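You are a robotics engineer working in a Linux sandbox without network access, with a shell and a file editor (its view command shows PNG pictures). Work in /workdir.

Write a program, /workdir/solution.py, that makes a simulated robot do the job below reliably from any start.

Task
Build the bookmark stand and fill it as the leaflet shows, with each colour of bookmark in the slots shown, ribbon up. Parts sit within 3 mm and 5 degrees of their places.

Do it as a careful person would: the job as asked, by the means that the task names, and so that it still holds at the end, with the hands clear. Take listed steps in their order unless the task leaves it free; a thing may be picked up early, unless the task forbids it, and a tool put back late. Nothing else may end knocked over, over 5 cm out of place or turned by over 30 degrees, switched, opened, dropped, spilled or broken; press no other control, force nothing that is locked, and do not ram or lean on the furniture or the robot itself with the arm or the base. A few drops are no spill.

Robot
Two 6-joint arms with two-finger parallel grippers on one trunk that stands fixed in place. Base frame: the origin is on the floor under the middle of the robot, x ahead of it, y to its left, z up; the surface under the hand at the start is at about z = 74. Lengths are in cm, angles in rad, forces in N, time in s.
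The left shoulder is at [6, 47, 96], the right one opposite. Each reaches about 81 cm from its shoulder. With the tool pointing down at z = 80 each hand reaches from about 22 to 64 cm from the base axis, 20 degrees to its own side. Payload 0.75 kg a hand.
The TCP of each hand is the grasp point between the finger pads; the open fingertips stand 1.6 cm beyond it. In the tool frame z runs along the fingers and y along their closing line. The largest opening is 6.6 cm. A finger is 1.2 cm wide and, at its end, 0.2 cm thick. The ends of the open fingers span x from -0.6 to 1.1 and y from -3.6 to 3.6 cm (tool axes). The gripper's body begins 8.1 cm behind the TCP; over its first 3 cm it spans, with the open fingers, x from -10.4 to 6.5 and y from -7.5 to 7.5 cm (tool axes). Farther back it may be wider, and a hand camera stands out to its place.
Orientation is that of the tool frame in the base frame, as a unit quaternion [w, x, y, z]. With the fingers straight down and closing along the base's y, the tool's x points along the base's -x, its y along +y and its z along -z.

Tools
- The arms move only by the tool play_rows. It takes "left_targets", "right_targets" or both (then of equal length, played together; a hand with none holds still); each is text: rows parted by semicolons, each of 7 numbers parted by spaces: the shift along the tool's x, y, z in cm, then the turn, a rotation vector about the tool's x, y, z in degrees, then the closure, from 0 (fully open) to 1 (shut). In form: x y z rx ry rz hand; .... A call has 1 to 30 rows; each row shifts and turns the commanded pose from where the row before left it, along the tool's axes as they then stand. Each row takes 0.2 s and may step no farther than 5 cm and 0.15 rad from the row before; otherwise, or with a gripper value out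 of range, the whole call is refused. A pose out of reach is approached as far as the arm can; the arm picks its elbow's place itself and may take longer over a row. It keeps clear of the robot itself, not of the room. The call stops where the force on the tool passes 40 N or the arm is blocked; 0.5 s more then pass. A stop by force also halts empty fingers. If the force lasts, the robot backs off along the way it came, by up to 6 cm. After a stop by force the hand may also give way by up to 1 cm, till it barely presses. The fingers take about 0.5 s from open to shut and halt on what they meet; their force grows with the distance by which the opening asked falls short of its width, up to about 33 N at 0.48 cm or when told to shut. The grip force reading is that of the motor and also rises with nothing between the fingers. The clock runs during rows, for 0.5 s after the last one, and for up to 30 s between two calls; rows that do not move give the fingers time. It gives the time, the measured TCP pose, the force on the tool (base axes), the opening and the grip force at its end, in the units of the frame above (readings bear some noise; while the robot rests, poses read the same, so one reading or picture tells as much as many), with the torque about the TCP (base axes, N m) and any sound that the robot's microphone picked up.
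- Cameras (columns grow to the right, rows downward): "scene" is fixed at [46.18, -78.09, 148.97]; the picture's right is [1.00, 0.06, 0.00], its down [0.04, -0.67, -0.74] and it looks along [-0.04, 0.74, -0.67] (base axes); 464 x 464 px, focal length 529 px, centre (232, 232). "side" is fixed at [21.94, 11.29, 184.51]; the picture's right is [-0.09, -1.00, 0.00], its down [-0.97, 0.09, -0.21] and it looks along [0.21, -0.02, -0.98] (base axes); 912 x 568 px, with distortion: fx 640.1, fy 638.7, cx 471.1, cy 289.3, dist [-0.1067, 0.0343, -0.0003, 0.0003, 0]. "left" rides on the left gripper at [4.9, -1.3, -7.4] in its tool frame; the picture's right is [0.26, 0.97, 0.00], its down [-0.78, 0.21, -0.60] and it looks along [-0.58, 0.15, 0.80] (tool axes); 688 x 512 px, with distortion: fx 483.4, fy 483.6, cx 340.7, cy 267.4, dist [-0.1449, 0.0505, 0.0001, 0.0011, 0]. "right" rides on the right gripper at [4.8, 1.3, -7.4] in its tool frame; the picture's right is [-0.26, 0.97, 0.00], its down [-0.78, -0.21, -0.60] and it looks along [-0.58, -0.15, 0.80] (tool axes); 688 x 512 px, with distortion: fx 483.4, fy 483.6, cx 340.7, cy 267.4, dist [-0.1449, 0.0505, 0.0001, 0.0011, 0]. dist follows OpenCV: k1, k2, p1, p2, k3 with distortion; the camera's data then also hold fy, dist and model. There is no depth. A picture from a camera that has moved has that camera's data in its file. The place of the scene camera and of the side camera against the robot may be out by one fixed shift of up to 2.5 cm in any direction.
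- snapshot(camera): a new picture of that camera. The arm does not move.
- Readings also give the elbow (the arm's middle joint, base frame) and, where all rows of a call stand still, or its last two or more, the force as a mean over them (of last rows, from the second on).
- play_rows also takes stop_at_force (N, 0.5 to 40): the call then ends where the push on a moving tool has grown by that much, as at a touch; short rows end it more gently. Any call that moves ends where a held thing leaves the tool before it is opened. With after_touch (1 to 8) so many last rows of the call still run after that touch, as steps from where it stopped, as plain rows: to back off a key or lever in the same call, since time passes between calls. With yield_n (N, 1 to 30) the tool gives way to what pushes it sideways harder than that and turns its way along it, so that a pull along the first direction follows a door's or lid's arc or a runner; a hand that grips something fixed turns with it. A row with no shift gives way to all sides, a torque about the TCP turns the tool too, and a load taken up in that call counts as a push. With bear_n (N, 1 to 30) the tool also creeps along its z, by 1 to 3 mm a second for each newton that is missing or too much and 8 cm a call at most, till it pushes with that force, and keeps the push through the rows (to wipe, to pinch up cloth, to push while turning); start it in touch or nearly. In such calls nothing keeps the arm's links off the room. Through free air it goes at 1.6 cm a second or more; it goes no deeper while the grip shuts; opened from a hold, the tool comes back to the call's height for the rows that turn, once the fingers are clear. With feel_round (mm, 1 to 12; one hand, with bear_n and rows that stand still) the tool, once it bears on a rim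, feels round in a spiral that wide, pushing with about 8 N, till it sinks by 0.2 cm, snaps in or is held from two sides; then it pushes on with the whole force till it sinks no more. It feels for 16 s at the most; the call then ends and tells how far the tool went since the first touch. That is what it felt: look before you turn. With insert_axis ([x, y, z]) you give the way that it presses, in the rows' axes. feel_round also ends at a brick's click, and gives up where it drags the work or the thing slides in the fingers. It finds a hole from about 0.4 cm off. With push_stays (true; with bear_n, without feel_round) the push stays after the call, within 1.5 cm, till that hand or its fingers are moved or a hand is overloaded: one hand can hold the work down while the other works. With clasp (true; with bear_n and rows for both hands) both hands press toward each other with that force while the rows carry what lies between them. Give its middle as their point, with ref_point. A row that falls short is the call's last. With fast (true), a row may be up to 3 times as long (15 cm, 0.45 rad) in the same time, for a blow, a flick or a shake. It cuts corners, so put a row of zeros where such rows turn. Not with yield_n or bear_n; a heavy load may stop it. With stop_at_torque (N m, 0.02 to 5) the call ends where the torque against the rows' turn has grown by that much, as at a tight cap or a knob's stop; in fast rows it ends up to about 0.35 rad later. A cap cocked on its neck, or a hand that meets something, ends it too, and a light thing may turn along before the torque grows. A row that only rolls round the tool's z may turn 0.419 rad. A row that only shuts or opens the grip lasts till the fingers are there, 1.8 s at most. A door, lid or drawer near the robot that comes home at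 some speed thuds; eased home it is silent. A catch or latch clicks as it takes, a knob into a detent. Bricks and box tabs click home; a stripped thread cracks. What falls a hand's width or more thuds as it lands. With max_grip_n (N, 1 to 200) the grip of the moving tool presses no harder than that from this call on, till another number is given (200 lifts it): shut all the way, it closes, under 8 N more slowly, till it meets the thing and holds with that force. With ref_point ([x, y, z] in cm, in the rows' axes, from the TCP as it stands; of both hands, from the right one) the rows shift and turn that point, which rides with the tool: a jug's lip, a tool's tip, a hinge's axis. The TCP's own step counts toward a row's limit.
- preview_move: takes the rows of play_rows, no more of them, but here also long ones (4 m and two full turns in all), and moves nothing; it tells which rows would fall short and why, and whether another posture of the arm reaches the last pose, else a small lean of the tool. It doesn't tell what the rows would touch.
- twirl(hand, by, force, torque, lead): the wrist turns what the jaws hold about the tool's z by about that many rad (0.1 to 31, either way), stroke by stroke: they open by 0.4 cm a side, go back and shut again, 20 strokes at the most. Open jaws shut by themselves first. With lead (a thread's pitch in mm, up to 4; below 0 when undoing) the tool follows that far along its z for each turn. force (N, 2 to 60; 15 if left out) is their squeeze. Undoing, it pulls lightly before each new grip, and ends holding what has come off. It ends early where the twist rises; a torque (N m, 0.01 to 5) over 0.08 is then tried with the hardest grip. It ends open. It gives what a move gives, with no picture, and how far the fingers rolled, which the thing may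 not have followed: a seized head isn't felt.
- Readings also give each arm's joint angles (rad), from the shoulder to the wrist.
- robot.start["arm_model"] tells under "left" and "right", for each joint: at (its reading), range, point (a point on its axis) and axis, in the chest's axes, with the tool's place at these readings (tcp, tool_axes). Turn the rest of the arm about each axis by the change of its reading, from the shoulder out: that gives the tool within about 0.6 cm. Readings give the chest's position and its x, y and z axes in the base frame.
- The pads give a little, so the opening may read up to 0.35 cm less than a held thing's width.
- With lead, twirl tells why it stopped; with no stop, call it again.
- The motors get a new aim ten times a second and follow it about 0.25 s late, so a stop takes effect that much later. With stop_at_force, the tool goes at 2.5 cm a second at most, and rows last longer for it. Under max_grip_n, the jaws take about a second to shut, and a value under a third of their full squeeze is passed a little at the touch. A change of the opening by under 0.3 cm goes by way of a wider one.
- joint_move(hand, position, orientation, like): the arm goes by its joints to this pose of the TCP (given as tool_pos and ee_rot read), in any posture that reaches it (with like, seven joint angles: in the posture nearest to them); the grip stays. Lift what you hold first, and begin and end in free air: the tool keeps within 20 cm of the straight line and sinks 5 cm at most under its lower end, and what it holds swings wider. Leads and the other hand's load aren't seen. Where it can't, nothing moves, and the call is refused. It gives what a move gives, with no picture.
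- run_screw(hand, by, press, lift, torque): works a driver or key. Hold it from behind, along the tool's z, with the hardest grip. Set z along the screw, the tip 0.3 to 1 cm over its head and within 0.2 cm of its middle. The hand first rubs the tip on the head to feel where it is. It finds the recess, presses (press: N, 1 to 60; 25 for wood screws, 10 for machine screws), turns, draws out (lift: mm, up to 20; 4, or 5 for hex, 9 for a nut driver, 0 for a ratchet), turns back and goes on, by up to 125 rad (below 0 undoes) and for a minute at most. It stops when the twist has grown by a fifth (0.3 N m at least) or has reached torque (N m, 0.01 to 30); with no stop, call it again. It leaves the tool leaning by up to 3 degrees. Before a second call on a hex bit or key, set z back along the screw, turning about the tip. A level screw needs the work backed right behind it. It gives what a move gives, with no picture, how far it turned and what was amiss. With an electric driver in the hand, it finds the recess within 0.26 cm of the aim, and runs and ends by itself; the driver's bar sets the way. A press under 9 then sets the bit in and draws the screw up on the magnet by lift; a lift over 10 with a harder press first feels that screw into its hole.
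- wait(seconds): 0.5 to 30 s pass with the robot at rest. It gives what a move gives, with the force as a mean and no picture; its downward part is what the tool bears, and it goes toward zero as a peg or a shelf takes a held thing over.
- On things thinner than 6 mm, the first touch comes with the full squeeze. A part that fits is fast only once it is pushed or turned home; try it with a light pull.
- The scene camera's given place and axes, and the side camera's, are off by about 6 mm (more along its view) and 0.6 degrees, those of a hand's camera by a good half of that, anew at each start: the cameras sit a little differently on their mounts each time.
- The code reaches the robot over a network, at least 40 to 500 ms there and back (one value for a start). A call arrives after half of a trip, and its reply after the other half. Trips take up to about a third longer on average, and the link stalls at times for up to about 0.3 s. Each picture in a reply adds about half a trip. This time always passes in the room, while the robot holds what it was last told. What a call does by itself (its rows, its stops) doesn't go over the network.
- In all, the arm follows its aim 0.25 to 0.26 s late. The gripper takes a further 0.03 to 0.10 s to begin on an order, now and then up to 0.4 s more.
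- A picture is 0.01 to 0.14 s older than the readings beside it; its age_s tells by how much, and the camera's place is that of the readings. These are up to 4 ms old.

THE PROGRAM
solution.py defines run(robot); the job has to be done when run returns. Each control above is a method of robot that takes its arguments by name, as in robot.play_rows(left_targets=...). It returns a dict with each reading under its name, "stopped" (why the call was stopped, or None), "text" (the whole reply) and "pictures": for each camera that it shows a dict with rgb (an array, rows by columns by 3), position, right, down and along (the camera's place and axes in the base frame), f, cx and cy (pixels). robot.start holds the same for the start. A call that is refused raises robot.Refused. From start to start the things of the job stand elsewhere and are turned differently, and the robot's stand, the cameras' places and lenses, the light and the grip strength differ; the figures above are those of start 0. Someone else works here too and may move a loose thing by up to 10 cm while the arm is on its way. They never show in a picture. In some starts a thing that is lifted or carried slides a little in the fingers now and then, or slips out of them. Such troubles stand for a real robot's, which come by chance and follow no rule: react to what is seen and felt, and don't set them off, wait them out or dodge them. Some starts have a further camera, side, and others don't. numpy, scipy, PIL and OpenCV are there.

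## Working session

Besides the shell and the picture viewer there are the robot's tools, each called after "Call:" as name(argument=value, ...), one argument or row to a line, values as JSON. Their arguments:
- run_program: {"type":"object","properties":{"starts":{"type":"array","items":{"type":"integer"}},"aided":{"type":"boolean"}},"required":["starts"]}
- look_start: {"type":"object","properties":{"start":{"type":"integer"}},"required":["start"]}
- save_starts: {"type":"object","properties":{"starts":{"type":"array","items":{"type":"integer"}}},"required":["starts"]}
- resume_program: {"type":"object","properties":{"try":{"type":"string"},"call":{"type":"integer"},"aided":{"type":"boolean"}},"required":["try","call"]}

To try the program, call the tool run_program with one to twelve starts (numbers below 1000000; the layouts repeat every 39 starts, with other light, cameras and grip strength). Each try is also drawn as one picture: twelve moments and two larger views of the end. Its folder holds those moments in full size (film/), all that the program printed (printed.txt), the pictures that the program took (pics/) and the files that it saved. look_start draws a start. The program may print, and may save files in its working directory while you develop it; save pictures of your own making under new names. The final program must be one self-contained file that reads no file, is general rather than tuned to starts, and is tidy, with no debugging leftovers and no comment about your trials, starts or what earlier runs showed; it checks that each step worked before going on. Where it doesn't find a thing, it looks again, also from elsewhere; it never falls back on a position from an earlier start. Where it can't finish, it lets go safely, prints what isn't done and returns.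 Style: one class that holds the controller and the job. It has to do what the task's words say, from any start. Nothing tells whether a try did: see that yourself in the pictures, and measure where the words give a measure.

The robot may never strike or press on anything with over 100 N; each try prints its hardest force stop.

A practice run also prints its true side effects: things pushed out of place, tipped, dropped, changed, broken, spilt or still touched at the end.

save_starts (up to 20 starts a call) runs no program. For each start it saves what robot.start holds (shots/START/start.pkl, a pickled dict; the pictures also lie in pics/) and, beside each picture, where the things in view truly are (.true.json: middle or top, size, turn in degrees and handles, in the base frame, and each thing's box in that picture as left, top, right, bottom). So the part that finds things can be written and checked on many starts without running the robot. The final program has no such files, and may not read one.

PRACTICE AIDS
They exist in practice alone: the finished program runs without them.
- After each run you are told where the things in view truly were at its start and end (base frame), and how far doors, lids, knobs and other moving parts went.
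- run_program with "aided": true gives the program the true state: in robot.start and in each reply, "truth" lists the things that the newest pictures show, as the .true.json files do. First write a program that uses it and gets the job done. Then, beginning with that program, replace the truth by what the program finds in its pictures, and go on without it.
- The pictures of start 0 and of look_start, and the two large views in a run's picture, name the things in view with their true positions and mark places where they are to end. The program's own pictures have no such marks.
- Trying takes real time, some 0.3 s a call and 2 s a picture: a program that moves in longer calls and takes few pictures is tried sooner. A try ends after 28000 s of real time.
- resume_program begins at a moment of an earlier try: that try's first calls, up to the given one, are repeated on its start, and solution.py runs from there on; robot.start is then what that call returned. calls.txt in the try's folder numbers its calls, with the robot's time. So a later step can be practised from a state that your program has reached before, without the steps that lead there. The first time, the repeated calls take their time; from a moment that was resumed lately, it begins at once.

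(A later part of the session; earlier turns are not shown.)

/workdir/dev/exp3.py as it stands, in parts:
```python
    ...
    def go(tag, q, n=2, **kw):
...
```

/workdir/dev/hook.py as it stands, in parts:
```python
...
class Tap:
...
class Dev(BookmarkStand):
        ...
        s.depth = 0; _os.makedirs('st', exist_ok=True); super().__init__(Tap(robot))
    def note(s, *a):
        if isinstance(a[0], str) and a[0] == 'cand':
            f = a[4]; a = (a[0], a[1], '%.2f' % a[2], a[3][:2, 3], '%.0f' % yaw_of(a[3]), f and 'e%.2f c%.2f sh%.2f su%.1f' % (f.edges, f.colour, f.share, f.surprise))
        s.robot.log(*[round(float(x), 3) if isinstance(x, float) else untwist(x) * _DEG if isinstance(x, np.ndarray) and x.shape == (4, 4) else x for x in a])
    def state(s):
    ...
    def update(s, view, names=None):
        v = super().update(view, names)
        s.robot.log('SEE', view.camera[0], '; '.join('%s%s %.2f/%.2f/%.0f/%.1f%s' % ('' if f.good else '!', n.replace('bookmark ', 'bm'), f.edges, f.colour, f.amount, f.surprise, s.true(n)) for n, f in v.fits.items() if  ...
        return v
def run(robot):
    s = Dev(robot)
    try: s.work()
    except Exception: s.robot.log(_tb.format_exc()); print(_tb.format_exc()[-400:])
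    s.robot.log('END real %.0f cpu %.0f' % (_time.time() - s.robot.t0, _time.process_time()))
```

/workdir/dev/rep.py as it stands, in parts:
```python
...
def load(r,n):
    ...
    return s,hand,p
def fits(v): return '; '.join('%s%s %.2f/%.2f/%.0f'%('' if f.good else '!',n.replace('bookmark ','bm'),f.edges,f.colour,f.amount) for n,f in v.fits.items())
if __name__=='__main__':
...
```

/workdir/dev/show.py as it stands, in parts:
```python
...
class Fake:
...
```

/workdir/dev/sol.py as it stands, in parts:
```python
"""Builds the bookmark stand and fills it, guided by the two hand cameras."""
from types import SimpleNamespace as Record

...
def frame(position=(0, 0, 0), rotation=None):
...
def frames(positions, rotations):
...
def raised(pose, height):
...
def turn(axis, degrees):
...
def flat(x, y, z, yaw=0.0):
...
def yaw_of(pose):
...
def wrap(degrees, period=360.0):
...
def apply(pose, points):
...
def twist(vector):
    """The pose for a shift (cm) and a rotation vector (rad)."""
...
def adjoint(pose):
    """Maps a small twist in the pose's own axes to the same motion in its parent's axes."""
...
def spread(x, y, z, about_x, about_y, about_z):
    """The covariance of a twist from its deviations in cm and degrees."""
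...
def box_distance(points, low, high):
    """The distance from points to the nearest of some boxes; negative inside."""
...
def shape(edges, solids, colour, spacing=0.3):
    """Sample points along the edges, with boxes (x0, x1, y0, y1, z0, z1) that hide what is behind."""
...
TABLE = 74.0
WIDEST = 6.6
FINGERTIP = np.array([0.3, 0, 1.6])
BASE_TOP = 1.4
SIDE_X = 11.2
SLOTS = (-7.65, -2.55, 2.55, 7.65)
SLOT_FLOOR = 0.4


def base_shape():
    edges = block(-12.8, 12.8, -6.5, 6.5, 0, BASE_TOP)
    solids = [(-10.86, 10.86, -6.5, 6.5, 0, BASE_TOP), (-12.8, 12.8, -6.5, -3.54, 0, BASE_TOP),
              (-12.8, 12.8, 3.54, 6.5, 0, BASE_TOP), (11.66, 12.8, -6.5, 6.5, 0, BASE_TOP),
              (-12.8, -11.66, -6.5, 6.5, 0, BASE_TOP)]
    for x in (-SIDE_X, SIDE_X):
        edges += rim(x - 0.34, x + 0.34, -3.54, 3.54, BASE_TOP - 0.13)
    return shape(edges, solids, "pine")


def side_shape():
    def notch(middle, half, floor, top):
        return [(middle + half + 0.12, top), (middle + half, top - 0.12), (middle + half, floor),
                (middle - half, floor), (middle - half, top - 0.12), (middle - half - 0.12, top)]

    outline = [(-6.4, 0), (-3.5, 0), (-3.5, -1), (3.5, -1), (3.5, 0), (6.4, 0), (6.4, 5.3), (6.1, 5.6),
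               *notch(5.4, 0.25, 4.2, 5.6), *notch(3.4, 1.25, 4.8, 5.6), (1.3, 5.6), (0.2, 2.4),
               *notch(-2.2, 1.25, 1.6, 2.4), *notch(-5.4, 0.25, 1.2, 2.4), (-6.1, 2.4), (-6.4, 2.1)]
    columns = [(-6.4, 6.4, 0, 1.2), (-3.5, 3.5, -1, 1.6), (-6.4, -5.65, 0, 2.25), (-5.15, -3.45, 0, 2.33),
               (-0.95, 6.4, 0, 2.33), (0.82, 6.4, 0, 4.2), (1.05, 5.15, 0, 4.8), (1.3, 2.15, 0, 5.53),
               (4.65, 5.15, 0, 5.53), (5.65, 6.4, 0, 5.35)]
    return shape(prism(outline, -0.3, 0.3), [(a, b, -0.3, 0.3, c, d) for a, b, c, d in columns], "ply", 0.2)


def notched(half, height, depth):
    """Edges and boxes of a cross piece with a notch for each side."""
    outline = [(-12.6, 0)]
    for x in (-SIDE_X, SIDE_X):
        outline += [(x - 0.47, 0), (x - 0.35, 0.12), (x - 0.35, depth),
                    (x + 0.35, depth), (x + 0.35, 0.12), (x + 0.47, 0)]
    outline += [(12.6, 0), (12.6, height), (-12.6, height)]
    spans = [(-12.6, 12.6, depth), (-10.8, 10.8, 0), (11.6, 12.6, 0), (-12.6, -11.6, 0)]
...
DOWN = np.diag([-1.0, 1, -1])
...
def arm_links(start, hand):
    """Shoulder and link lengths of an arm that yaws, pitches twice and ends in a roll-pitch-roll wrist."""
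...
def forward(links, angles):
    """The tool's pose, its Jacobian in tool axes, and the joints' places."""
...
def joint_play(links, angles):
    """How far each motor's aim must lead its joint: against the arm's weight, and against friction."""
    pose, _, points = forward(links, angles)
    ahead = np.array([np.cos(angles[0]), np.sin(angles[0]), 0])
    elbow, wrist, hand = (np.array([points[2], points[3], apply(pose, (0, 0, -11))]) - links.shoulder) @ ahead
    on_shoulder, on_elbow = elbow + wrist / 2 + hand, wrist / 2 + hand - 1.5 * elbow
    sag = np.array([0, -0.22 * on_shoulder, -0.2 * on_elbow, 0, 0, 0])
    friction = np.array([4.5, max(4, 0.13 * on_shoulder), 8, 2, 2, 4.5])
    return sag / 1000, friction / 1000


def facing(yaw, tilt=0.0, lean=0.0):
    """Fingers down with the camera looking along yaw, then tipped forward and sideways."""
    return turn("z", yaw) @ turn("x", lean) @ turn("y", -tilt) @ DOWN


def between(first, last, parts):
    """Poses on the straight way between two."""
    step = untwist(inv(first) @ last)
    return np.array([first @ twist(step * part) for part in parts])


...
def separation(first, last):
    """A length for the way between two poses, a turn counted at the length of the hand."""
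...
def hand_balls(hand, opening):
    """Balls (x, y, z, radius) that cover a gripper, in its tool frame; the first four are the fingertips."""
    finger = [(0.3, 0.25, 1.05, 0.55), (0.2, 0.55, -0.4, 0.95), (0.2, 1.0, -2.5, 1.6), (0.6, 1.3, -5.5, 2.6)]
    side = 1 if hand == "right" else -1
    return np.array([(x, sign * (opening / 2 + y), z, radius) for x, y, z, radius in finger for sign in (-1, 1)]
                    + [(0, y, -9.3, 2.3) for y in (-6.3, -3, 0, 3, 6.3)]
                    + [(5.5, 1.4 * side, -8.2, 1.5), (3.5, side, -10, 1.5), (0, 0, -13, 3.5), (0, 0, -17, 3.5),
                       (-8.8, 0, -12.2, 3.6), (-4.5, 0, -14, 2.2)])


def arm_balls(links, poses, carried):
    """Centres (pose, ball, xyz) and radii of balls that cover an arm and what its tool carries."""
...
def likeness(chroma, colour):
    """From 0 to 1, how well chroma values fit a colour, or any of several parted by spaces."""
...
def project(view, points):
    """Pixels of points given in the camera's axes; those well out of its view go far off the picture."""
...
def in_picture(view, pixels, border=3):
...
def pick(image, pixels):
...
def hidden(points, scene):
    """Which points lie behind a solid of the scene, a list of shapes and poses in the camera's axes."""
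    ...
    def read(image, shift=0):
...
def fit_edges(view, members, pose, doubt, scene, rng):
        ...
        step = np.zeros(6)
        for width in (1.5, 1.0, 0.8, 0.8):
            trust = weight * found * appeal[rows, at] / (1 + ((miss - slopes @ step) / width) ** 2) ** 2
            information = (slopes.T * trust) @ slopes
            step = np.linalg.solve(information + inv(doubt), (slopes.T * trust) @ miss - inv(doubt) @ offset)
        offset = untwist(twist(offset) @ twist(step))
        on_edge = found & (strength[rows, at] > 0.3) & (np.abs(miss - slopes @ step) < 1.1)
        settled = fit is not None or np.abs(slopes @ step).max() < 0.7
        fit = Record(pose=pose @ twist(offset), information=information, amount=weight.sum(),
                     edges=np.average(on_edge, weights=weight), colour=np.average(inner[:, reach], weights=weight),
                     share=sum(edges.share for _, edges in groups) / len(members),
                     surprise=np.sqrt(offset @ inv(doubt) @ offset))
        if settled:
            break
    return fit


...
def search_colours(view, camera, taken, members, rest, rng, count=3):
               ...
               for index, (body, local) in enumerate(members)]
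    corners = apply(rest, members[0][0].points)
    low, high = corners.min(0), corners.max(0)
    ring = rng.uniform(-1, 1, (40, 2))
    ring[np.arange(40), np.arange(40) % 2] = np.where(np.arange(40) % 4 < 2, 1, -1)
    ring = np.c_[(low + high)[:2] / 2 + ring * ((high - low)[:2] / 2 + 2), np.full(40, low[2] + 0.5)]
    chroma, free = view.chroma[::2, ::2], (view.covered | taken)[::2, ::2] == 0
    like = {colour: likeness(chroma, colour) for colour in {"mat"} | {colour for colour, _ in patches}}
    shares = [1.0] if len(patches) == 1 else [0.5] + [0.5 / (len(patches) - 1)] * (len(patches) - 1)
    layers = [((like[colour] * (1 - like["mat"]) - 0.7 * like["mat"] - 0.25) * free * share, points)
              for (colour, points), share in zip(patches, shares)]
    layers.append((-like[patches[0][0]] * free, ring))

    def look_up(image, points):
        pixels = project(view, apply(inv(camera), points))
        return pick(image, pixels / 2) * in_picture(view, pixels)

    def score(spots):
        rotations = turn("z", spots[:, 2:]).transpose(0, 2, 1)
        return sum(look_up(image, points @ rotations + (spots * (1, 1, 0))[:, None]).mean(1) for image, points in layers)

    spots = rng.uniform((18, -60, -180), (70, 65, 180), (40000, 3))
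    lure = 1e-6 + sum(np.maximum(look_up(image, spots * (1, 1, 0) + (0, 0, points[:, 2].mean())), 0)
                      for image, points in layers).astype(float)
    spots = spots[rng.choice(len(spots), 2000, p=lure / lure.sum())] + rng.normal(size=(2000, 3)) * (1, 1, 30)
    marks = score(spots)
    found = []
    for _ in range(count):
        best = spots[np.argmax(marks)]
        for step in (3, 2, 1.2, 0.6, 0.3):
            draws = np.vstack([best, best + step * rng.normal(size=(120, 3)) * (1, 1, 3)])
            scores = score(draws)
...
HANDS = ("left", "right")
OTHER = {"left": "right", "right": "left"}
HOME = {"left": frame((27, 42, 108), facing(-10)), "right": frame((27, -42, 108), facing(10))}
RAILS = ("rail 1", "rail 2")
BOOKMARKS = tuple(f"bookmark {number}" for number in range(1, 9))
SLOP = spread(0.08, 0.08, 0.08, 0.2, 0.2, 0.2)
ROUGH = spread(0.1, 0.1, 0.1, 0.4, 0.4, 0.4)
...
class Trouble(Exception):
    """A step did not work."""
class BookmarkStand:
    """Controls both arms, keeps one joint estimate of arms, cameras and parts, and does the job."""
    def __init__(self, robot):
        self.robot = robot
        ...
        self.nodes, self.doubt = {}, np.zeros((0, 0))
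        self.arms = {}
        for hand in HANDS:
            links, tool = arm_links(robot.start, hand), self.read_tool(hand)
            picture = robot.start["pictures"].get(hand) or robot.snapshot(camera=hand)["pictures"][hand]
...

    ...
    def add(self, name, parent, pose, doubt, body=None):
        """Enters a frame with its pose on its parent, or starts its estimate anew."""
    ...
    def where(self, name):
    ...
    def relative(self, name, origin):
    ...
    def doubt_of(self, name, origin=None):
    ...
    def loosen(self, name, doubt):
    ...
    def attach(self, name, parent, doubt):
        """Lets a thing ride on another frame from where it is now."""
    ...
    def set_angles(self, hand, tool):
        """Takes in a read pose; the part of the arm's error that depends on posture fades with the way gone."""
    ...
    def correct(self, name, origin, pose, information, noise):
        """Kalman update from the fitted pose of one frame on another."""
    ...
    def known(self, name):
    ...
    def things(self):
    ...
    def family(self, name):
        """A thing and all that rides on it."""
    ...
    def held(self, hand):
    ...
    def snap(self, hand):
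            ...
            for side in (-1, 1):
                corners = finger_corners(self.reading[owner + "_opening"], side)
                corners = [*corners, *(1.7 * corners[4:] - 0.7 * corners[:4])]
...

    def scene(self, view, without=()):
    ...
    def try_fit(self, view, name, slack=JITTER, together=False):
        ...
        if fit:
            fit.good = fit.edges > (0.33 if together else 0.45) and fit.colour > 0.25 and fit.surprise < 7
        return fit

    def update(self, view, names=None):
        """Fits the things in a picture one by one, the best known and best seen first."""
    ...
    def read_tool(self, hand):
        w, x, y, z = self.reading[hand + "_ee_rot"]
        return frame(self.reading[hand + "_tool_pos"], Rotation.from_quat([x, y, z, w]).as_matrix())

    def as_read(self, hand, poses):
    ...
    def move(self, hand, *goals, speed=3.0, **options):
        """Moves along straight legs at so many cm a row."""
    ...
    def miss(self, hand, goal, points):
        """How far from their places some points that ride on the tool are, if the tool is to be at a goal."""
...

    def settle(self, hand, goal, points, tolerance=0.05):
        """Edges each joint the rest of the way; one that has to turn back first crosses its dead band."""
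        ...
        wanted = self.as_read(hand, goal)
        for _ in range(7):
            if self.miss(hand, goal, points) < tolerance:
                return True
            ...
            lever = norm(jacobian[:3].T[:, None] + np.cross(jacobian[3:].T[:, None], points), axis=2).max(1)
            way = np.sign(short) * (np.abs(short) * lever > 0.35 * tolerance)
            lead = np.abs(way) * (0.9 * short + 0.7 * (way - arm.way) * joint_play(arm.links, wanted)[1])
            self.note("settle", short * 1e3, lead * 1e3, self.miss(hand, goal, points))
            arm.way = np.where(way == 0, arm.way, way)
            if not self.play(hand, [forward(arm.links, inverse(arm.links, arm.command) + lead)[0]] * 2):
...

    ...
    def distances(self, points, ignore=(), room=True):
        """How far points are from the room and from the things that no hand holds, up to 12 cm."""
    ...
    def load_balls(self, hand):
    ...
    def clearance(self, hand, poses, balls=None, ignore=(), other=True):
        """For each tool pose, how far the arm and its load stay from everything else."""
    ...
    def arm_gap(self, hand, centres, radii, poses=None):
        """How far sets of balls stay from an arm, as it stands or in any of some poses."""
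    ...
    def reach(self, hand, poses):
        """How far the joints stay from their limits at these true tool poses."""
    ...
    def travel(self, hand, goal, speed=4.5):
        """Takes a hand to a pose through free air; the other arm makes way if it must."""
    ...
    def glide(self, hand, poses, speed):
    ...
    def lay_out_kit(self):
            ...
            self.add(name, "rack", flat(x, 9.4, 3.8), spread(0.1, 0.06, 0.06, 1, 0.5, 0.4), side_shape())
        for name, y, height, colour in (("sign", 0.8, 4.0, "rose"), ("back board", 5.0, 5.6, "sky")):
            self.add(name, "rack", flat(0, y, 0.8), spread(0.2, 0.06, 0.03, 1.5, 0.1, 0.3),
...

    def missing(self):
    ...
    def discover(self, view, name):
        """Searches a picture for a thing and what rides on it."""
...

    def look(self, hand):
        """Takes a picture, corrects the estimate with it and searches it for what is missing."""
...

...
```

View /workdir/my/m.jpg

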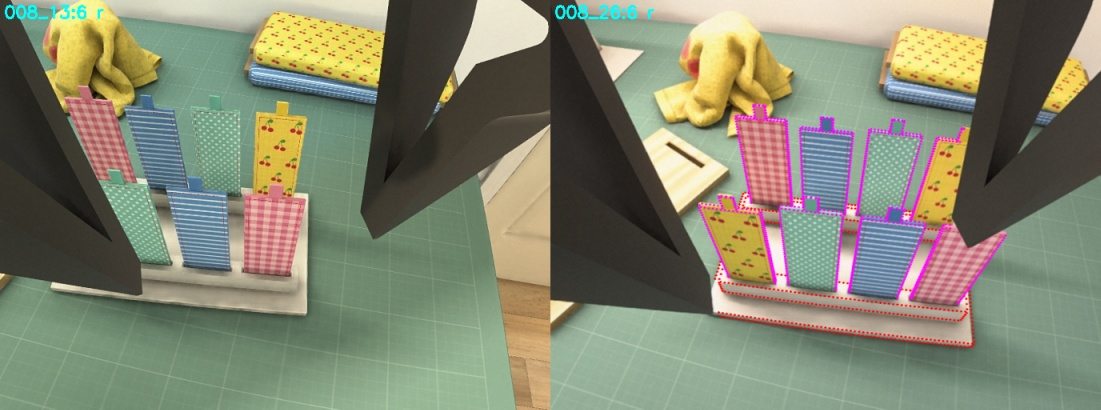

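```bash
cd /workdir/dev && python3 - <<'EOF'
s=open('vis.py').read()
a=s.index('    shares = [1.0]');b=s.index('    spots = rng.uniform((18')
s=s[:a]+'''    strange = 1 - np.max([like[colour] for colour, _ in patches], 0)
    layers = [((like[colour] * (1 - like["mat"]) - 0.7 * like["mat"] - 0.25 * strange) * free, points)
              for colour, points in patches]
    layers.append((-like[patches[0][0]] * free, ring))

    def look_up(image, points):
        pixels = project(view, apply(inv(camera), points))
        return pick(image, pixels / 2) * in_picture(view, pixels)

    def score(spots):
        rotations, shifts = turn("z", spots[:, 2:]).transpose(0, 2, 1), (spots * (1, 1, 0))[:, None]
        own, *riders, around = (look_up(image, points @ rotations + shifts).mean(1) for image, points in layers)
        riders = np.mean(riders or [own], 0)
        return 0.15 * (own + riders) + 0.7 * np.minimum(own, riders) + around

'''+s[b:]
s=s.replace('''    lure = 1e-6 + sum(np.maximum(look_up(image, spots * (1, 1, 0) + (0, 0, points[:, 2].mean())), 0)
                      for image, points in layers).astype(float)
    spots = spots[rng.choice(len(spots), 2000, p=lure / lure.sum())] + rng.normal(size=(2000, 3)) * (1, 1, 30)
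''','''    anchors = rng.choice(patches[0][1], len(spots))
    anchors = np.einsum("nij,nj->ni", turn("z", spots[:, 2:]), anchors) + spots * (1, 1, 0)
    lure = 1e-6 + np.maximum(look_up(layers[0][0], anchors), 0).astype(float)
    spots = spots[rng.choice(len(spots), 2000, p=lure / lure.sum())] + rng.normal(size=(2000, 3)) * (1, 1, 10)
''').replace("(70, 65, 180)","(68, 65, 180)")
s=s.replace('''        fit = Record(pose=pose @ twist(offset), information=information, amount=weight.sum(),
''','''        across = weight[:, None] * slopes[:, :3] ** 2 / (slopes[:, :3] ** 2).sum(1)[:, None]
        fit = Record(pose=pose @ twist(offset), information=information, amount=weight.sum(),
                     weakest=((on_edge @ across + 1.5) / (across.sum(0) + 3)).min(),
''')
open('vis.py','w').write(s)

s=open('core.py').read()
s=s.replace('''        w, x, y, z = self.reading[hand + "_ee_rot"]
        return frame(self.reading[hand + "_tool_pos"], Rotation.from_quat([x, y, z, w]).as_matrix())
''','''        waist, shoulder, _, elbow, roll, pitch, spin = self.reading[hand + "_joint angles"]
        return forward(self.links[hand], (-waist, shoulder, elbow - np.pi / 2, -roll, pitch, -spin))[0]
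''')
s=s.replace('''        self.arms = {}
''','''        self.links = {hand: arm_links(robot.start, hand) for hand in HANDS}
        self.arms, self.placed = {}, {}
''').replace("links, tool = arm_links(robot.start, hand), self.read_tool(hand)","links, tool = self.links[hand], self.read_tool(hand)")
s=s.replace('''            fit.good = fit.edges > (0.33 if together else 0.45) and fit.colour > 0.25 and fit.surprise < 7''','''            least = 0.36 if self.nodes[name].shape.colour == "white" else 0.48
            fit.good = fit.edges > least and fit.colour > 0.3 and fit.surprise < 6''')
s=s.replace("def settle(self, hand, goal, points, tolerance=0.05):","def settle(self, hand, goal, points, tolerance=0.1):").replace("for _ in range(7):\n            if self.miss","for _ in range(5):\n            if self.miss")
s=s.replace('''            self.note("settle", short * 1e3, lead * 1e3, self.miss(hand, goal, points))
''','').replace("0.35 * tolerance","0.5 * tolerance").replace("0.9 * short + 0.7 *","0.8 * short + 0.7 *")
open('core.py','w').write(s)

s=open('arm.py').read()
s=s.replace("friction = np.array([4.5, max(4, 0.13 * on_shoulder), 8, 2, 2, 4.5])","friction = np.array([5, max(4, 0.13 * on_shoulder), 6, 1.5, 1.5, 4])")
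s=s.replace('''def between(''','''def pinch(point, yaw, tilt):
    """The tool pose that has the middle of the fingertips at a point."""
    return frame(point, facing(yaw, tilt)) @ frame(-FINGERTIP)


def between(''').replace('''def facing(yaw, tilt=0.0, lean=0.0):
    """Fingers down with the camera looking along yaw, then tipped forward and sideways."""
    return turn("z", yaw) @ turn("x", lean) @ turn("y", -tilt) @ DOWN''','''def facing(yaw, tilt=0.0):
    """Fingers down with the camera looking along yaw, then tipped forward."""
    return turn("z", yaw) @ turn("y", -tilt) @ DOWN''').replace("the first four are the fingertips","the first eight are the fingers")
open('arm.py','w').write(s)

s=open('find.py').read()
a=s.index('    def look(self')
s=s[:a]+'''    def refit(self, view, name, slack):
        """Looks for a thing farther round its place; tells whether it is there."""
        for scale in (1, 9):
            fit = self.try_fit(view, name, scale * slack + ROUGH, together=True)
            if fit and fit.good and fit.weakest > 0.3:
                self.note("refit", name, inv(self.relative(name, view.camera)) @ fit.pose, fit.edges, fit.weakest)
                self.loosen(name, scale * slack)
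                self.correct(name, view.camera, fit.pose, fit.information, ROUGH)
                self.update(view, self.family(name))
                return True
        return False

    def read_colours(self, view):
        """Names the colour of each bookmark whose face is well in view."""
        face = np.array([(x, 0, z) for x in np.linspace(-1.7, 1.7, 5) for z in np.linspace(4, 13, 10)])
        for name in BOOKMARKS:
            body, pose = self.nodes[name].shape, self.relative(name, view.camera)
            turned = pose[:3, 1] @ pose[:3, 3] / norm(pose[:3, 3])
            if " " in body.colour and name in view.fits and view.fits[name].good and abs(turned) > 0.25:
                points = apply(pose, face - (0, 0.16 * np.sign(turned), 0))
                pixels = project(view, points[~hidden(points, self.scene(view))])
                chroma = pick(view.chroma, pixels[in_picture(view, pixels) & (pick(view.covered, pixels) == 0)])
                if len(chroma) >= 15:
                    votes = sorted((likeness(chroma, colour).mean(), colour) for colour in body.colour.split())
                    self.note("colour", name, *votes[-1], *votes[-2])
                    if votes[-1][0] > 0.2 + 2 * votes[-2][0]:
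                        body.colour = votes[-1][1]

    def look(self, hand):
        """Takes a picture, corrects the estimate with it and searches it for what has moved or is missing."""
        view = self.update(self.snap(hand))
        for name in self.things():
            fits = [view.fits[member] for member in self.family(name) if member in view.fits]
            failed = sum(fit.amount for fit in fits if not fit.good)
            if self.nodes[name].parent is None and failed > 70 + 3 * sum(fit.amount for fit in fits if fit.good):
                self.nodes[name].lost = not self.refit(view, name, spread(0.5, 0.5, 0.01, 0.02, 0.02, 2))
        for name in self.missing():
            self.discover(view, name)
        self.read_colours(view)
        return view

    def look_at(self, hand, target, distance, heading=None, pitch=55, avoid=None):
        pose = self.viewpoint(hand, np.array(target, float), distance, heading, pitch, avoid)
        if pose is None:
            return None
        self.travel(hand, pose)
        return self.look(hand)
'''
open('find.py','w').write(s)
s=open('hook.py').read()
s=s.replace("'%s%s %.2f/%.2f/%.0f/%.1f%s' % ('' if f.good else '!', n.replace('bookmark ', 'bm'), f.edges, f.colour,","'%s%s %.2f/%.2f/%.2f/%.0f/%.1f%s' % ('' if f.good else '!', n.replace('bookmark ', 'bm'), f.edges, f.weakest, f.colour,")
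open('hook.py','w').write(s)
s=open('parts.py').read()
s=s.replace('''SLOT_FLOOR = 0.4
''','''SLOT_FLOOR = 0.4
HALF_TURN = flat(0, 0, 0, 180)


def leaflet_steps():
    """What goes where on the base, in the leaflet's order, and how deep it goes in. The sign's side is -y."""
    steps = [("right side", "side", flat(SIDE_X, 0, BASE_TOP, 90), 1.0),
             ("left side", "side", flat(-SIDE_X, 0, BASE_TOP, 90), 1.0),
             ("back board", "back board", flat(0, 5.4, BASE_TOP + 3.2), 2.4),
             ("back rail", "rail", flat(0, 3.4, BASE_TOP + 4.0), 1.6),
             ("front rail", "rail", flat(0, -2.2, BASE_TOP + 0.8), 1.6),
             ("sign", "sign", flat(0, -5.4, BASE_TOP + 0.2), 2.2)]
    for row, rail, colours in (("front", steps[4], "green pink yellow blue"), ("back", steps[3], "yellow blue green pink")):
        steps += [(f"{colour} bookmark of the {row} row", colour, rail[2] @ frame((x, 0, SLOT_FLOOR)), 2.2 - SLOT_FLOOR)
                  for x, colour in zip(SLOTS, colours.split())]
    return [Record(label=label, kind=kind, pose=pose, depth=depth) for label, kind, pose, depth in steps]


def holds_of(name):
    """Where the fingertips can pinch a part: point, width, opening before, sideways offset, largest tilt, cost."""
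    holds = {"side": [((0.5, 0, 1.2), 0.6, 2.4, 0, 50, 0)],
             "back": [((x, 0, 3.7), 0.4, 2.2, 0, 35, abs(x) / 3) for x in (-3, 0, 3)],
             "sign": [((x, 0, 2.3), 0.4, 1.8, 0, 35, abs(x) / 3) for x in (-3, 0, 3)],
             "rail": [((0, 0, 0.9), 2.4, 4.0, 0, 35, 0)]
                     + [((x, y, 1.73), 1.0, 1.7, 0.33 * y, 5, 1.5) for x in (-1.2, 1.2) for y in (-0.7, 0.7)],
             "bookmark": [((0, 0, 12.2), 0.3, 2.4, 0, 35, 0)]}
    return holds[name.split()[0]]


def leading_points(name):
    """The two points of a part that have to find their way in."""
    x, z = {"side": (3.5, -1), "bookmark": (2.25, 0)}.get(name.split()[0], (SIDE_X, 0))
    return np.array([(-x, 0, z), (x, 0, z)])
''')
open('parts.py','w').write(s)
EOF
cat > job.py <<'EOF'
#---

    def survey(self):
        """Looks the table over from one place after another until nothing is missing."""
        spots = [("left", 48, 34, 0), ("right", 50, -26, 0), ("left", 42, 4, -30), ("left", 32, 34, -20),
                 ("right", 42, -4, 40), ("right", 50, -40, 20), ("left", 30, 12, -60), ("left", 42, 50, 10),
                 ("right", 32, -20, 50), ("left", 54, 16, -20), ("right", 56, -14, 30), ("left", 26, 48, 30)]
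        for hand, x, y, heading in 2 * spots:
            if not self.missing():
                return
            if not self.held(hand):
                self.look_at(hand, (x, y, TABLE + 2), 42, heading, 62)
        if self.missing():
            raise Trouble("cannot find: " + ", ".join(self.missing()))

    # ------------------------------------------------------------ handling parts

    def ease_of(self, hand, poses, opening, name):
        """A cost for gripping a part at these tool poses; infinite where the arm cannot or may not go."""
        margin = self.reach(hand, poses).min()
        if margin < 0:
            return np.inf
        balls = hand_balls(hand, opening)
        fingers = self.clearance(hand, poses, balls[:8], [name], other=False).min()
        body = self.clearance(hand, poses, balls[8:], [name], other=False).min()
        if fingers < -0.6 or body < 0.2:
            return np.inf
        return 8 * max(0.3 - margin, 0) + 3 * max(0.2 - fingers, 0) + max(1.5 - body, 0)

    def choose_grasp(self, hand, names, places, lift):
        """The easiest way to take one of some parts and set it down at one of some places."""
        best = Record(cost=np.inf)
        for name in names:
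            body = self.nodes[name].shape
            for (point, width, opening, offset, steepest, cost), yaw in product(holds_of(name), (0, 180)):
                for tilt in sorted(range(-steepest, steepest + 1, 5), key=abs):
                    tool, balls = pinch(point, yaw, tilt), hand_balls(hand, opening)[8:]
                    total = cost + (tilt / 30) ** 2
                    if total > best.cost or (box_distance(apply(tool, balls[:, :3]), body.low, body.high)
                                             < balls[:, 3] + 0.3).any():
                        continue
                    start = self.where(name) @ tool
                    total += self.ease_of(hand, np.array([start, raised(start, 4)]), opening, name)
                    for index, place in enumerate(places):
                        end = np.array([place @ tool, raised(place @ tool, lift)])
                        whole = total if total > best.cost else total + self.ease_of(hand, end, width + 0.5, name)
                        if whole < best.cost:
                            best = Record(cost=whole, name=name, tool=tool, point=np.array(point), width=width,
                                          opening=opening, offset=np.array([0, offset, 0]), place=index, tilt=tilt)
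        if best.cost == np.inf:
            raise Trouble(f"the {hand} arm has no way to take {' or '.join(names)} to its place")
        self.note("grasp", best.name, best.cost, best.point, best.tilt, yaw_of(places[best.place] @ best.tool @ frame(rotation=DOWN)))
        return best

    def reach_for(self, hand, grasp):
        """Closes the fingers on a thing, guided by the hand's camera."""
        name, arm, tips = grasp.name, self.arms[hand], FINGERTIP[None]

        def goal(height):
            return self.where(name) @ frame(grasp.offset + (0, 0, height)) @ grasp.tool

        top = self.nodes[name].shape.high[:, 2].max() - grasp.point[2]
        expected = goal(0)
        self.travel(hand, goal(top + 1.5))
        for _ in range(3):
            fit = self.look(hand).fits.get(name)
            if not self.known(name) or separation(expected, goal(0)) > 3:
                raise Trouble(f"the {name} has moved")
            if self.miss(hand, goal(top + 1.5), tips) < 0.6:
                break
            self.move(hand, goal(top + 1.5))
        self.grip(hand, grasp.opening)
        if grasp.offset.any():
            self.move(hand, goal(top + 0.4))
            self.settle(hand, goal(top + 0.4), tips)
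        self.move(hand, goal(0), speed=1.2)
        self.settle(hand, goal(0), tips, 0.12)
        self.note("at grasp", inv(goal(0)) @ self.where(hand))
        width = self.grip(hand, 0)
        self.note("width", width, inv(goal(0)) @ self.where(hand))
        if not max(0.12, grasp.width - 0.35) < width < grasp.width + 0.25:
            self.grip(hand, grasp.opening)
            self.move(hand, goal(top + 2))
            raise Trouble(f"the fingers missed the {name}")
        turned = inv(grasp.tool)[:3, :3]
        point = apply(self.relative(name, hand), grasp.point) * (1, 0, 1)
        self.add(name, hand, frame(point - turned @ grasp.point, turned), self.play_in_grip(grasp))

    def play_in_grip(self, grasp):
        about_tips = adjoint(frame(grasp.point))
        return about_tips @ spread(0.15, 0.03, 0.15, 1.5, 1.2, 0.6) @ about_tips.T

    def pick_up(self, hand, grasp):
        support = self.nodes[grasp.name].parent
        self.reach_for(hand, grasp)
        if support:
            self.loosen(support, NUDGE)
        self.move(hand, raised(self.where(hand), 3.5), speed=1.0)

    def let_go(self, hand, grasp, parent):
        """Opens just enough, backs off upward and opens fully."""
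        name = grasp.name
        self.grip(hand, grasp.width + (0.4 if grasp.offset.any() else 1.0))
        self.attach(name, parent, spread(0.08, 0.08, 0.1, 1.5, 0.6, 0.5))
        top = self.nodes[name].shape.high[:, 2].max() - grasp.point[2]
        self.move(hand, raised(self.where(hand), max(top + 1.2, 4)), speed=1.5)
        self.grip(hand, WIDEST)

    def watch(self, hand, grasp, eyes):
        """Measures the held part and the stand with one or both cameras."""
        if self.reading[hand + "_opening"] < 0.1:
            raise Trouble(f"the {grasp.name} slipped out")
        for eye in eyes:
            view = self.look(eye)
            fit = view.fits.get(grasp.name)
            if fit and not fit.good and fit.amount > 30:
                self.refit(view, grasp.name, 4 * self.play_in_grip(grasp))

    def insert(self, hand, grasp, step, place):
        """Lines the held part up over its place and lowers it in."""
        name, eye = grasp.name, OTHER[hand]

        def goal(height):
            return self.where("base") @ raised(place, height) @ self.relative(hand, name)

        def points():
            return apply(self.relative(name, hand), leading_points(name))

        def errors():
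            return apply(inv(place) @ self.relative(name, "base"), leading_points(name)) - leading_points(name)

        self.travel(hand, goal(step.depth + 2.2))
        self.watch(hand, grasp, (eye, hand))
        self.note("in hand", grasp.tool @ self.relative(name, hand))
        for _ in range(5):
            self.move(hand, goal(step.depth + 0.5), speed=1.0)
            self.watch(hand, grasp, (eye, hand))
            self.note("hover", errors().ravel(), np.sqrt(np.diag(self.doubt_of(name, "base"))) * (1, 1, 1, 57, 57, 57))
            self.settle(hand, goal(step.depth + 0.35), points())
            self.note("settled", errors().ravel())
            self.move(hand, goal(step.depth - 0.5), speed=0.3, learn=False)
            self.note("entry", errors().ravel(), self.reading[hand + "_contact_force"])
            if errors()[:, 2].mean() < step.depth - 0.25:
                self.move(hand, goal(-0.2), speed=0.4, learn=False)
                self.note("down", errors().ravel(), self.reading[hand + "_contact_force"])
            self.loosen("base", NUDGE)
            self.loosen(name, self.play_in_grip(grasp))
            self.watch(hand, grasp, (eye,))
            self.note("seen", errors().ravel())
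            if errors()[:, 2].max() < 0.25:
                return
            self.move(hand, raised(self.where(hand), step.depth + 0.6 - errors()[:, 2].min()), speed=0.6, learn=False)
            self.loosen("base", NUDGE)
            self.loosen(name, self.play_in_grip(grasp))
        raise Trouble(f"the {name} does not go in")

    def fit_part(self, step):
        """One step of the leaflet: takes a part, puts it in and checks it."""
        names = [name for name in self.things() if name not in self.placed.values()
                 and (name.startswith(step.kind) or self.nodes[name].shape.colour == step.kind)]
        hand = "right" if names[0] in BOOKMARKS else "left"
        eye = OTHER[hand]
        places = [step.pose] if step.kind in ("side", "sign") else [step.pose, step.pose @ HALF_TURN]
        grasp = self.choose_grasp(hand, names, [self.where("base") @ place for place in places], step.depth + 2.2)
        place = places[grasp.place]
        end = self.where("base") @ place @ grasp.tool
        target = apply(self.where("base") @ place, (0, 0, step.depth + (3 if hand == "right" else 0)))
        heading = yaw_of(self.where("base")) + 90 + (45 if eye == "right" else -45)
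        self.look_at(eye, target, 28, heading, 35, np.array([end, raised(end, 6), self.where(grasp.name) @ grasp.tool]))
        self.pick_up(hand, grasp)
        self.insert(hand, grasp, step, place)
        self.let_go(hand, grasp, "base")
        self.look(eye)
        self.note("PLACED", step.label, inv(place) @ self.relative(grasp.name, "base"))
        self.placed[step.label] = grasp.name

    # ------------------------------------------------------------ bringing the base within reach

    def slide_path(self, start, goal, ignore):
        """Poses along which the base can slide to a goal, and how clear of other things it stays."""
        outline = self.nodes["base"].shape.probes * (1, 1, 0) + (0, 0, 0.4)
        first = np.array([*start[:2, 3], yaw_of(start)])
        last = np.array([*goal[:2, 3], first[2] + wrap(yaw_of(goal) - first[2])])
        parts = np.linspace(0, 1, 21)[:, None]
        best = (-np.inf, None)
        for attempt in range(80):
            bow = (first + last) / 2 + self.rng.normal(size=3) * (10, 10, 40) * min(attempt / 20, 1)
            spots = (1 - parts) ** 2 * first + 2 * parts * (1 - parts) * bow + parts ** 2 * last
            poses = frames(spots * (1, 1, 0) + (0, 0, TABLE), turn("z", spots[:, 2:]))
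            points = outline @ poses[:, :3, :3].transpose(0, 2, 1) + poses[:, None, :3, 3]
            free = np.minimum(self.distances(points, [*self.family("base"), *ignore], room=False), points[..., 0] - 19)
            spare = (free.min(1) - np.minimum(1.5, free[0].min() - 0.3 + 2 * parts[:, 0])).min()
            best = max(best, (spare, poses), key=lambda item: item[0])
            if spare >= 0:
                break
        return best

    def park(self, name, zone):
        """Lays a rail aside, out of a zone given by points."""
        probes = self.nodes[name].shape.probes * (1, 1, 0) + (0, 0, 0.4)
        spots = [flat(x, y, TABLE, yaw) for x in range(22, 42, 2) for y in range(24, 58, 4) for yaw in range(0, 180, 30)]
        spots += [self.where("rack") @ frame((0, y, 0.8)) for y in (-4, -6.5, -9)]
        scores = []
        for spot in spots:
            points, ignore = apply(spot, probes), [name] if spot[2, 3] < TABLE + 0.4 else [name, "rack"]
            free = min(self.distances(points, ignore, room=False).min(), cdist(points, zone).min() - 2,
                       points[:, 0].min() - 18)
            scores.append(min(free, 4) - 0.02 * norm(spot[:2, 3] - (36, 36)))
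        places = [spots[index] @ half for index in np.argsort(scores)[-3:] for half in (np.eye(4), HALF_TURN)]
        grasp = self.choose_grasp("left", [name], places, 4)
        self.pick_up("left", grasp)
        end = places[grasp.place] @ self.relative("left", name)
        self.travel("left", raised(end, 4))
        self.move("left", end, speed=0.8, learn=False)
        self.let_go("left", grasp, None)
        self.look("left")

    def bring_base(self):
        """Slides the base, pinched by the wall outside a slot, to where both arms can work on it."""
        start, best = self.where("base"), Record(cost=np.inf)
        for goal in (WORKPLACE, WORKPLACE @ HALF_TURN):
            spare, path = self.slide_path(start, goal, RAILS)
            for hand, end, yaw, tilt in product(HANDS, (-1, 1), (-90, 90), range(-30, 31, 10)):
                point = np.array([12.17 * end, 0, 0.55 + abs(tilt) / 120])
                tool = pinch(point, yaw, tilt)
                cost = abs(tilt) / 30 - 4 * min(spare, 0) + abs(wrap(yaw_of(goal) - yaw_of(start))) / 60
                if cost < best.cost:
                    poses = np.array([raised(start, 3), *path[::4], raised(goal, 4)]) @ tool
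                    cost += self.ease_of(hand, poses, 2.0, "base")
                if cost < best.cost:
                    best = Record(cost=cost, hand=hand, path=path, name="base", tool=tool, point=point, width=1.26,
                                  opening=2.1, offset=np.array([0.16 * end, 0, 0]), tilt=tilt, spare=spare)
        if best.cost == np.inf:
            raise Trouble("the base is out of reach")
        self.note("slide", best.hand, best.cost, best.tilt, best.spare)
        zone = np.vstack([apply(pose, self.nodes["base"].shape.probes) for pose in best.path])
        for name in RAILS:
            if cdist(apply(self.where(name), self.nodes[name].shape.probes), zone).min() < 2.5:
                self.park(name, zone)
        hand = best.hand
        self.reach_for(hand, best)
        path = best.path @ self.relative(hand, "base")
        path[:, 2, 3] = self.where(hand)[2, 3]
        self.make_way(OTHER[hand], path[::4])
        self.glide(hand, np.array([self.where(hand), *path[2:]]), 1.3)
        self.move(hand, self.where(hand), learn=False)
        self.let_go(hand, best, None)
        pose = self.where("base")
        self.add("base", None, flat(*pose[:2, 3], TABLE, wrap(yaw_of(pose) + 90, 180) - 90), 16 * NUDGE + FLATNESS)
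        self.look_at(hand, pose[:3, 3], 32)

    def make_way(self, hand, poses):
        """Sends a hand home if it stands near any of these poses of the other."""
        other = OTHER[hand]
        if self.arm_gap(hand, *arm_balls(self.links[other], poses, self.load_balls(other))).min() < 4:
            self.travel(hand, HOME[hand])

    # ------------------------------------------------------------ the job

    def work(self):
        for hand in HANDS:
            self.calibrate_camera(hand, self.snap(hand))
        self.survey()
        self.bring_base()
        self.finish()

    def finish(self):
        for step in leaflet_steps():
            if step.label in self.placed:
                continue
            self.note("STEP", step.label)
            self.survey()
            for heading in (0, 25, -25):
                if any(" " in self.nodes[name].shape.colour for name in BOOKMARKS):
                    self.look_at("right", self.where("holder")[:3, 3] + (0, 0, 7), 38, heading, 50)
            self.fit_part(step)
        for hand in HANDS:
            self.travel(hand, HOME[hand])
EOF
python3 - <<'EOF'
s=open('/workdir/dev/core.py').read()
s=s.replace('''SLOP = spread''','''WORKPLACE = flat(29.5, 0, TABLE, -90)
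NUDGE = spread(0.12, 0.12, 0.001, 0.002, 0.002, 0.5)
FLATNESS = spread(0.01, 0.01, 0.02, 0.05, 0.05, 0.05)
SLOP = spread''')
open('/workdir/dev/core.py','w').write(s)
s=open('/workdir/dev/geo.py').read()
s=s.replace("from types import","from itertools import product\nfrom types import")
open('/workdir/dev/geo.py','w').write(s)
s=open('/workdir/dev/hook.py').read()
s=s.replace('''    def note(s, *a):
''','''    def note(s, *a):
        if isinstance(a[0], str) and a[0] == 'STEP': _pk.dump(s.state(), open('st/step%d.state' % s.robot.n, 'wb'))
''')
s=s.replace('''    s = Dev(robot)
    try: s.work()
''','''    try:
        if robot.start['clock'] > 1:
            import glob
            d = [d for d in (_pk.load(open(f, 'rb')) for f in glob.glob(open('/workdir/dev/resume.txt').read().strip())) if abs(d['reading']['clock'] - robot.start['clock']) < 3][0]
            s = Dev.__new__(Dev); st = _pk.load(open('/workdir/shots/0/start.pkl', 'rb')); s0 = BookmarkStand(Record(start=st)); vars(s).update(vars(s0)); vars(s).update(d); s.robot = Tap(robot); _os.makedirs('st', exist_ok=True)
            for n, v in s.nodes.items():
                if v.shape: v.shape = Record(**{**vars(s0.nodes[n].shape), 'colour': v.shape})
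            s.finish()
        else:
            s = Dev(robot); s.work()
''').replace("robot.start['clock'] > 1","robot.start.get('clock', 9) > 1")
open('/workdir/dev/hook.py','w').write(s)
EOF
python3 build.py dev; cat > dry.py <<'EOF'
"""kinematic dry run of the planner on all layouts (no pictures)"""
from show import *
import pickle,sys,time,traceback
from sol import *
np.set_printoptions(linewidth=200,suppress=True,precision=1,legacy='1.25')
L=pickle.load(open('/workdir/dev/layouts.pkl','rb'))
class Dry(BookmarkStand):
    def note(s,*a):
        if a[0]=='grasp': s.out.append('%s:%d/%d/%.1f'%(a[1].replace('bookmark ','b').replace('side ','s').replace('rail ','r').replace('back board','bb')+('*' if a[3][1] else ''),a[4],a[5],a[2]))
        if a[0]=='slide': s.out.append('%s c%.1f t%d sp%.1f'%(a[1][0],*a[2:]))
    def look(s,hand): return Record(fits={})
    def snap(s,h): return None
    def calibrate_camera(s,*a): return True
    def follow(s,hand,poses,**k):
        m=s.reach(hand,np.array(poses)).min()
        if m<-.03: s.out.append('REACH%.2f'%m)
        s.rows+=len(poses);s.set_angles(hand,poses[-1]);return True
    def grip(s,hand,o,**k): s.reading[hand+'_opening']=max(o,s.g.width);return max(o,s.g.width)
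    def reach_for(s,h,g): s.g=g;super().reach_for(h,g)
    def route(s,h,g):
        r=super().route(h,g)
        if r[0]<-.3: s.out.append('route%s%.1f'%(h[0],r[0]))
        return r
    def viewpoint(s,*a):
        r=super().viewpoint(*a)
        if r is None: s.out.append('NOVIEW')
        return r
for k in map(int,sys.argv[1:]):
    st=pickle.load(open(f'/workdir/shots/{k}/start.pkl','rb'));s=Dry(Fake(st));s.out=[];s.rows=0;r=0;t=time.time()
    for c,T in L[k]:
        if c=='orange': r+=1
        n={'pine':'base','orange':'rail %d'%r,'rack':'rack','holder':'holder'}.get(c)
        if n: s.add(n,None,T,ROUGH)
    for n in BOOKMARKS: s.nodes[n].shape.colour=min(L[k],key=lambda x:norm((x[1]-s.where(n))[:3,3]))[0]
    try: s.work()
    except Trouble as e: s.out.append('TROUBLE '+str(e))
    print(k,'%.0fs %d'%(time.time()-t,s.rows),*s.out,flush=True)
EOF
export OMP_NUM_THREADS=1; V=1 python3 rep.py 008_13:6 | cut -c1-250; python3 dry.py 0 2 13 26
```

```text
cand holder 0.29 [ 53.63 -18.29] 87 e0.61 c0.87 sh0.81 su3.4
cand holder 0.29 [ 53.77 -18.86] 83 e0.27 c0.77 sh0.83 su2.0
cand holder 0.29 [ 53.46 -19.11] -98 e0.27 c0.78 sh0.84 su2.5
cand base 0.10 [ 61.11 -62.25] -5 e0.39 c0.38 sh0.55 su1.5
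cand base 0.09 [ 61.56 -61.46] 1 e0.40 c0.38 sh0.54 su0.8
colour bookmark 1 0.7336474 yellow 8.907233e-13 pink
colour bookmark 2 0.84035474 green 0.027021043 blue
colour bookmark 3 0.9216715 blue 9.925009e-07 green
colour bookmark 4 0.9523868 pink 1.6485087e-08 blue
colour bookmark 5 0.9919376 pink 6.6003925e-11 blue
colour bookmark 6 0.9067901 blue 1.5630285e-06 green
colour bookmark 7 0.9033506 green 0.016834978 blue
6 right holder 0.57/0.94/107; bm2 0.70/0.79/86; bm3 0.77/0.89/84; bm6 0.85/0.90/87; bm4 0.63/0.91/76; bm1 0.72/0.89/69; bm5 0.63/0.87/71; bm7 0.78/0.90/69
0 0s 101 r c1.2 t0 sp1.5 TROUBLE the left arm has no way to take side 1 or side 2 to its place
2 0s 0 TROUBLE the base is out of reach
13 0s 62 l c0.3 t0 sp0.9 TROUBLE the left arm has no way to take side 1 or side 2 to its place
26 0s 73 l c2.2 t-10 sp1.6 TROUBLE the left arm has no way to take side 1 or side 2 to its place
```

```bash
cd /workdir/dev && export OMP_NUM_THREADS=1; cat > b5.py <<'EOF'
import sys;sys.argv=['',sys.argv[1]]
from dry import *
print(s.where('base')[:3,3],yaw_of(s.where('base')))
step=leaflet_steps()[0]
def info(h,P,o,n):
    b=hand_balls(h,o);c,r=arm_balls(s.links[h],P[None],b);d=(s.distances(c,[n])-r)[0]
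    return 'm%.2f f%.1f(%d) b%.1f(%d)'%(s.reach(h,P[None])[0],d[:8].min(),d[:8].argmin(),d[8:].min(),8+d[8:].argmin())
for yaw in (0,180):
  for tilt in (-45,-30,0,30,45):
    G=pinch((.5,0,1.2),yaw,tilt)
    print(yaw,tilt,*[info('left',s.where(n)@G,2.4,n)+' |' for n in('side 1','side 2')],info('left',s.where('base')@step.pose@G,1.1,'side 1'))
EOF
python3 b5.py 0
```

```text
0 0s 101 r c1.2 t0 sp1.5 TROUBLE the left arm has no way to take side 1 or side 2 to its place
[29.5  0.  74. ] -89.99999999999997
0 -45 m-0.22 f0.9(4) b-3.9(17) | m-0.21 f0.9(4) b2.5(12) | m-0.25 f1.0(0) b2.3(17)
0 -30 m-0.16 f1.2(1) b-0.5(17) | m-0.16 f1.2(0) b3.4(12) | m-0.20 f1.1(0) b6.4(17)
0 0 m0.08 f1.2(1) b4.2(12) | m-0.12 f1.2(0) b4.2(12) | m-0.15 f1.2(0) b5.9(13)
0 30 m0.14 f1.2(1) b3.5(12) | m-0.06 f1.2(0) b0.4(13) | m-0.03 f1.1(0) b1.6(13)
0 45 m0.08 f0.9(4) b2.7(12) | m0.00 f0.9(4) b-0.4(13) | m-0.03 f1.0(0) b-0.3(15)
180 -45 m0.07 f0.9(5) b2.5(8) | m0.00 f0.9(5) b-1.5(17) | m-0.03 f1.0(0) b-7.3(17)
180 -30 m0.13 f1.2(0) b3.4(8) | m-0.04 f1.2(1) b-0.3(17) | m-0.02 f1.1(0) b-4.6(17)
180 0 m0.09 f1.2(0) b4.2(8) | m-0.12 f1.2(1) b4.2(8) | m-0.15 f1.2(0) b2.8(17)
180 30 m-0.16 f1.2(0) b3.4(13) | m-0.16 f1.2(1) b3.5(8) | m-0.19 f1.1(0) b6.4(13)
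180 45 m-0.21 f0.9(5) b0.9(13) | m-0.21 f0.9(5) b2.7(8) | m-0.24 f1.0(0) b4.4(13)
```

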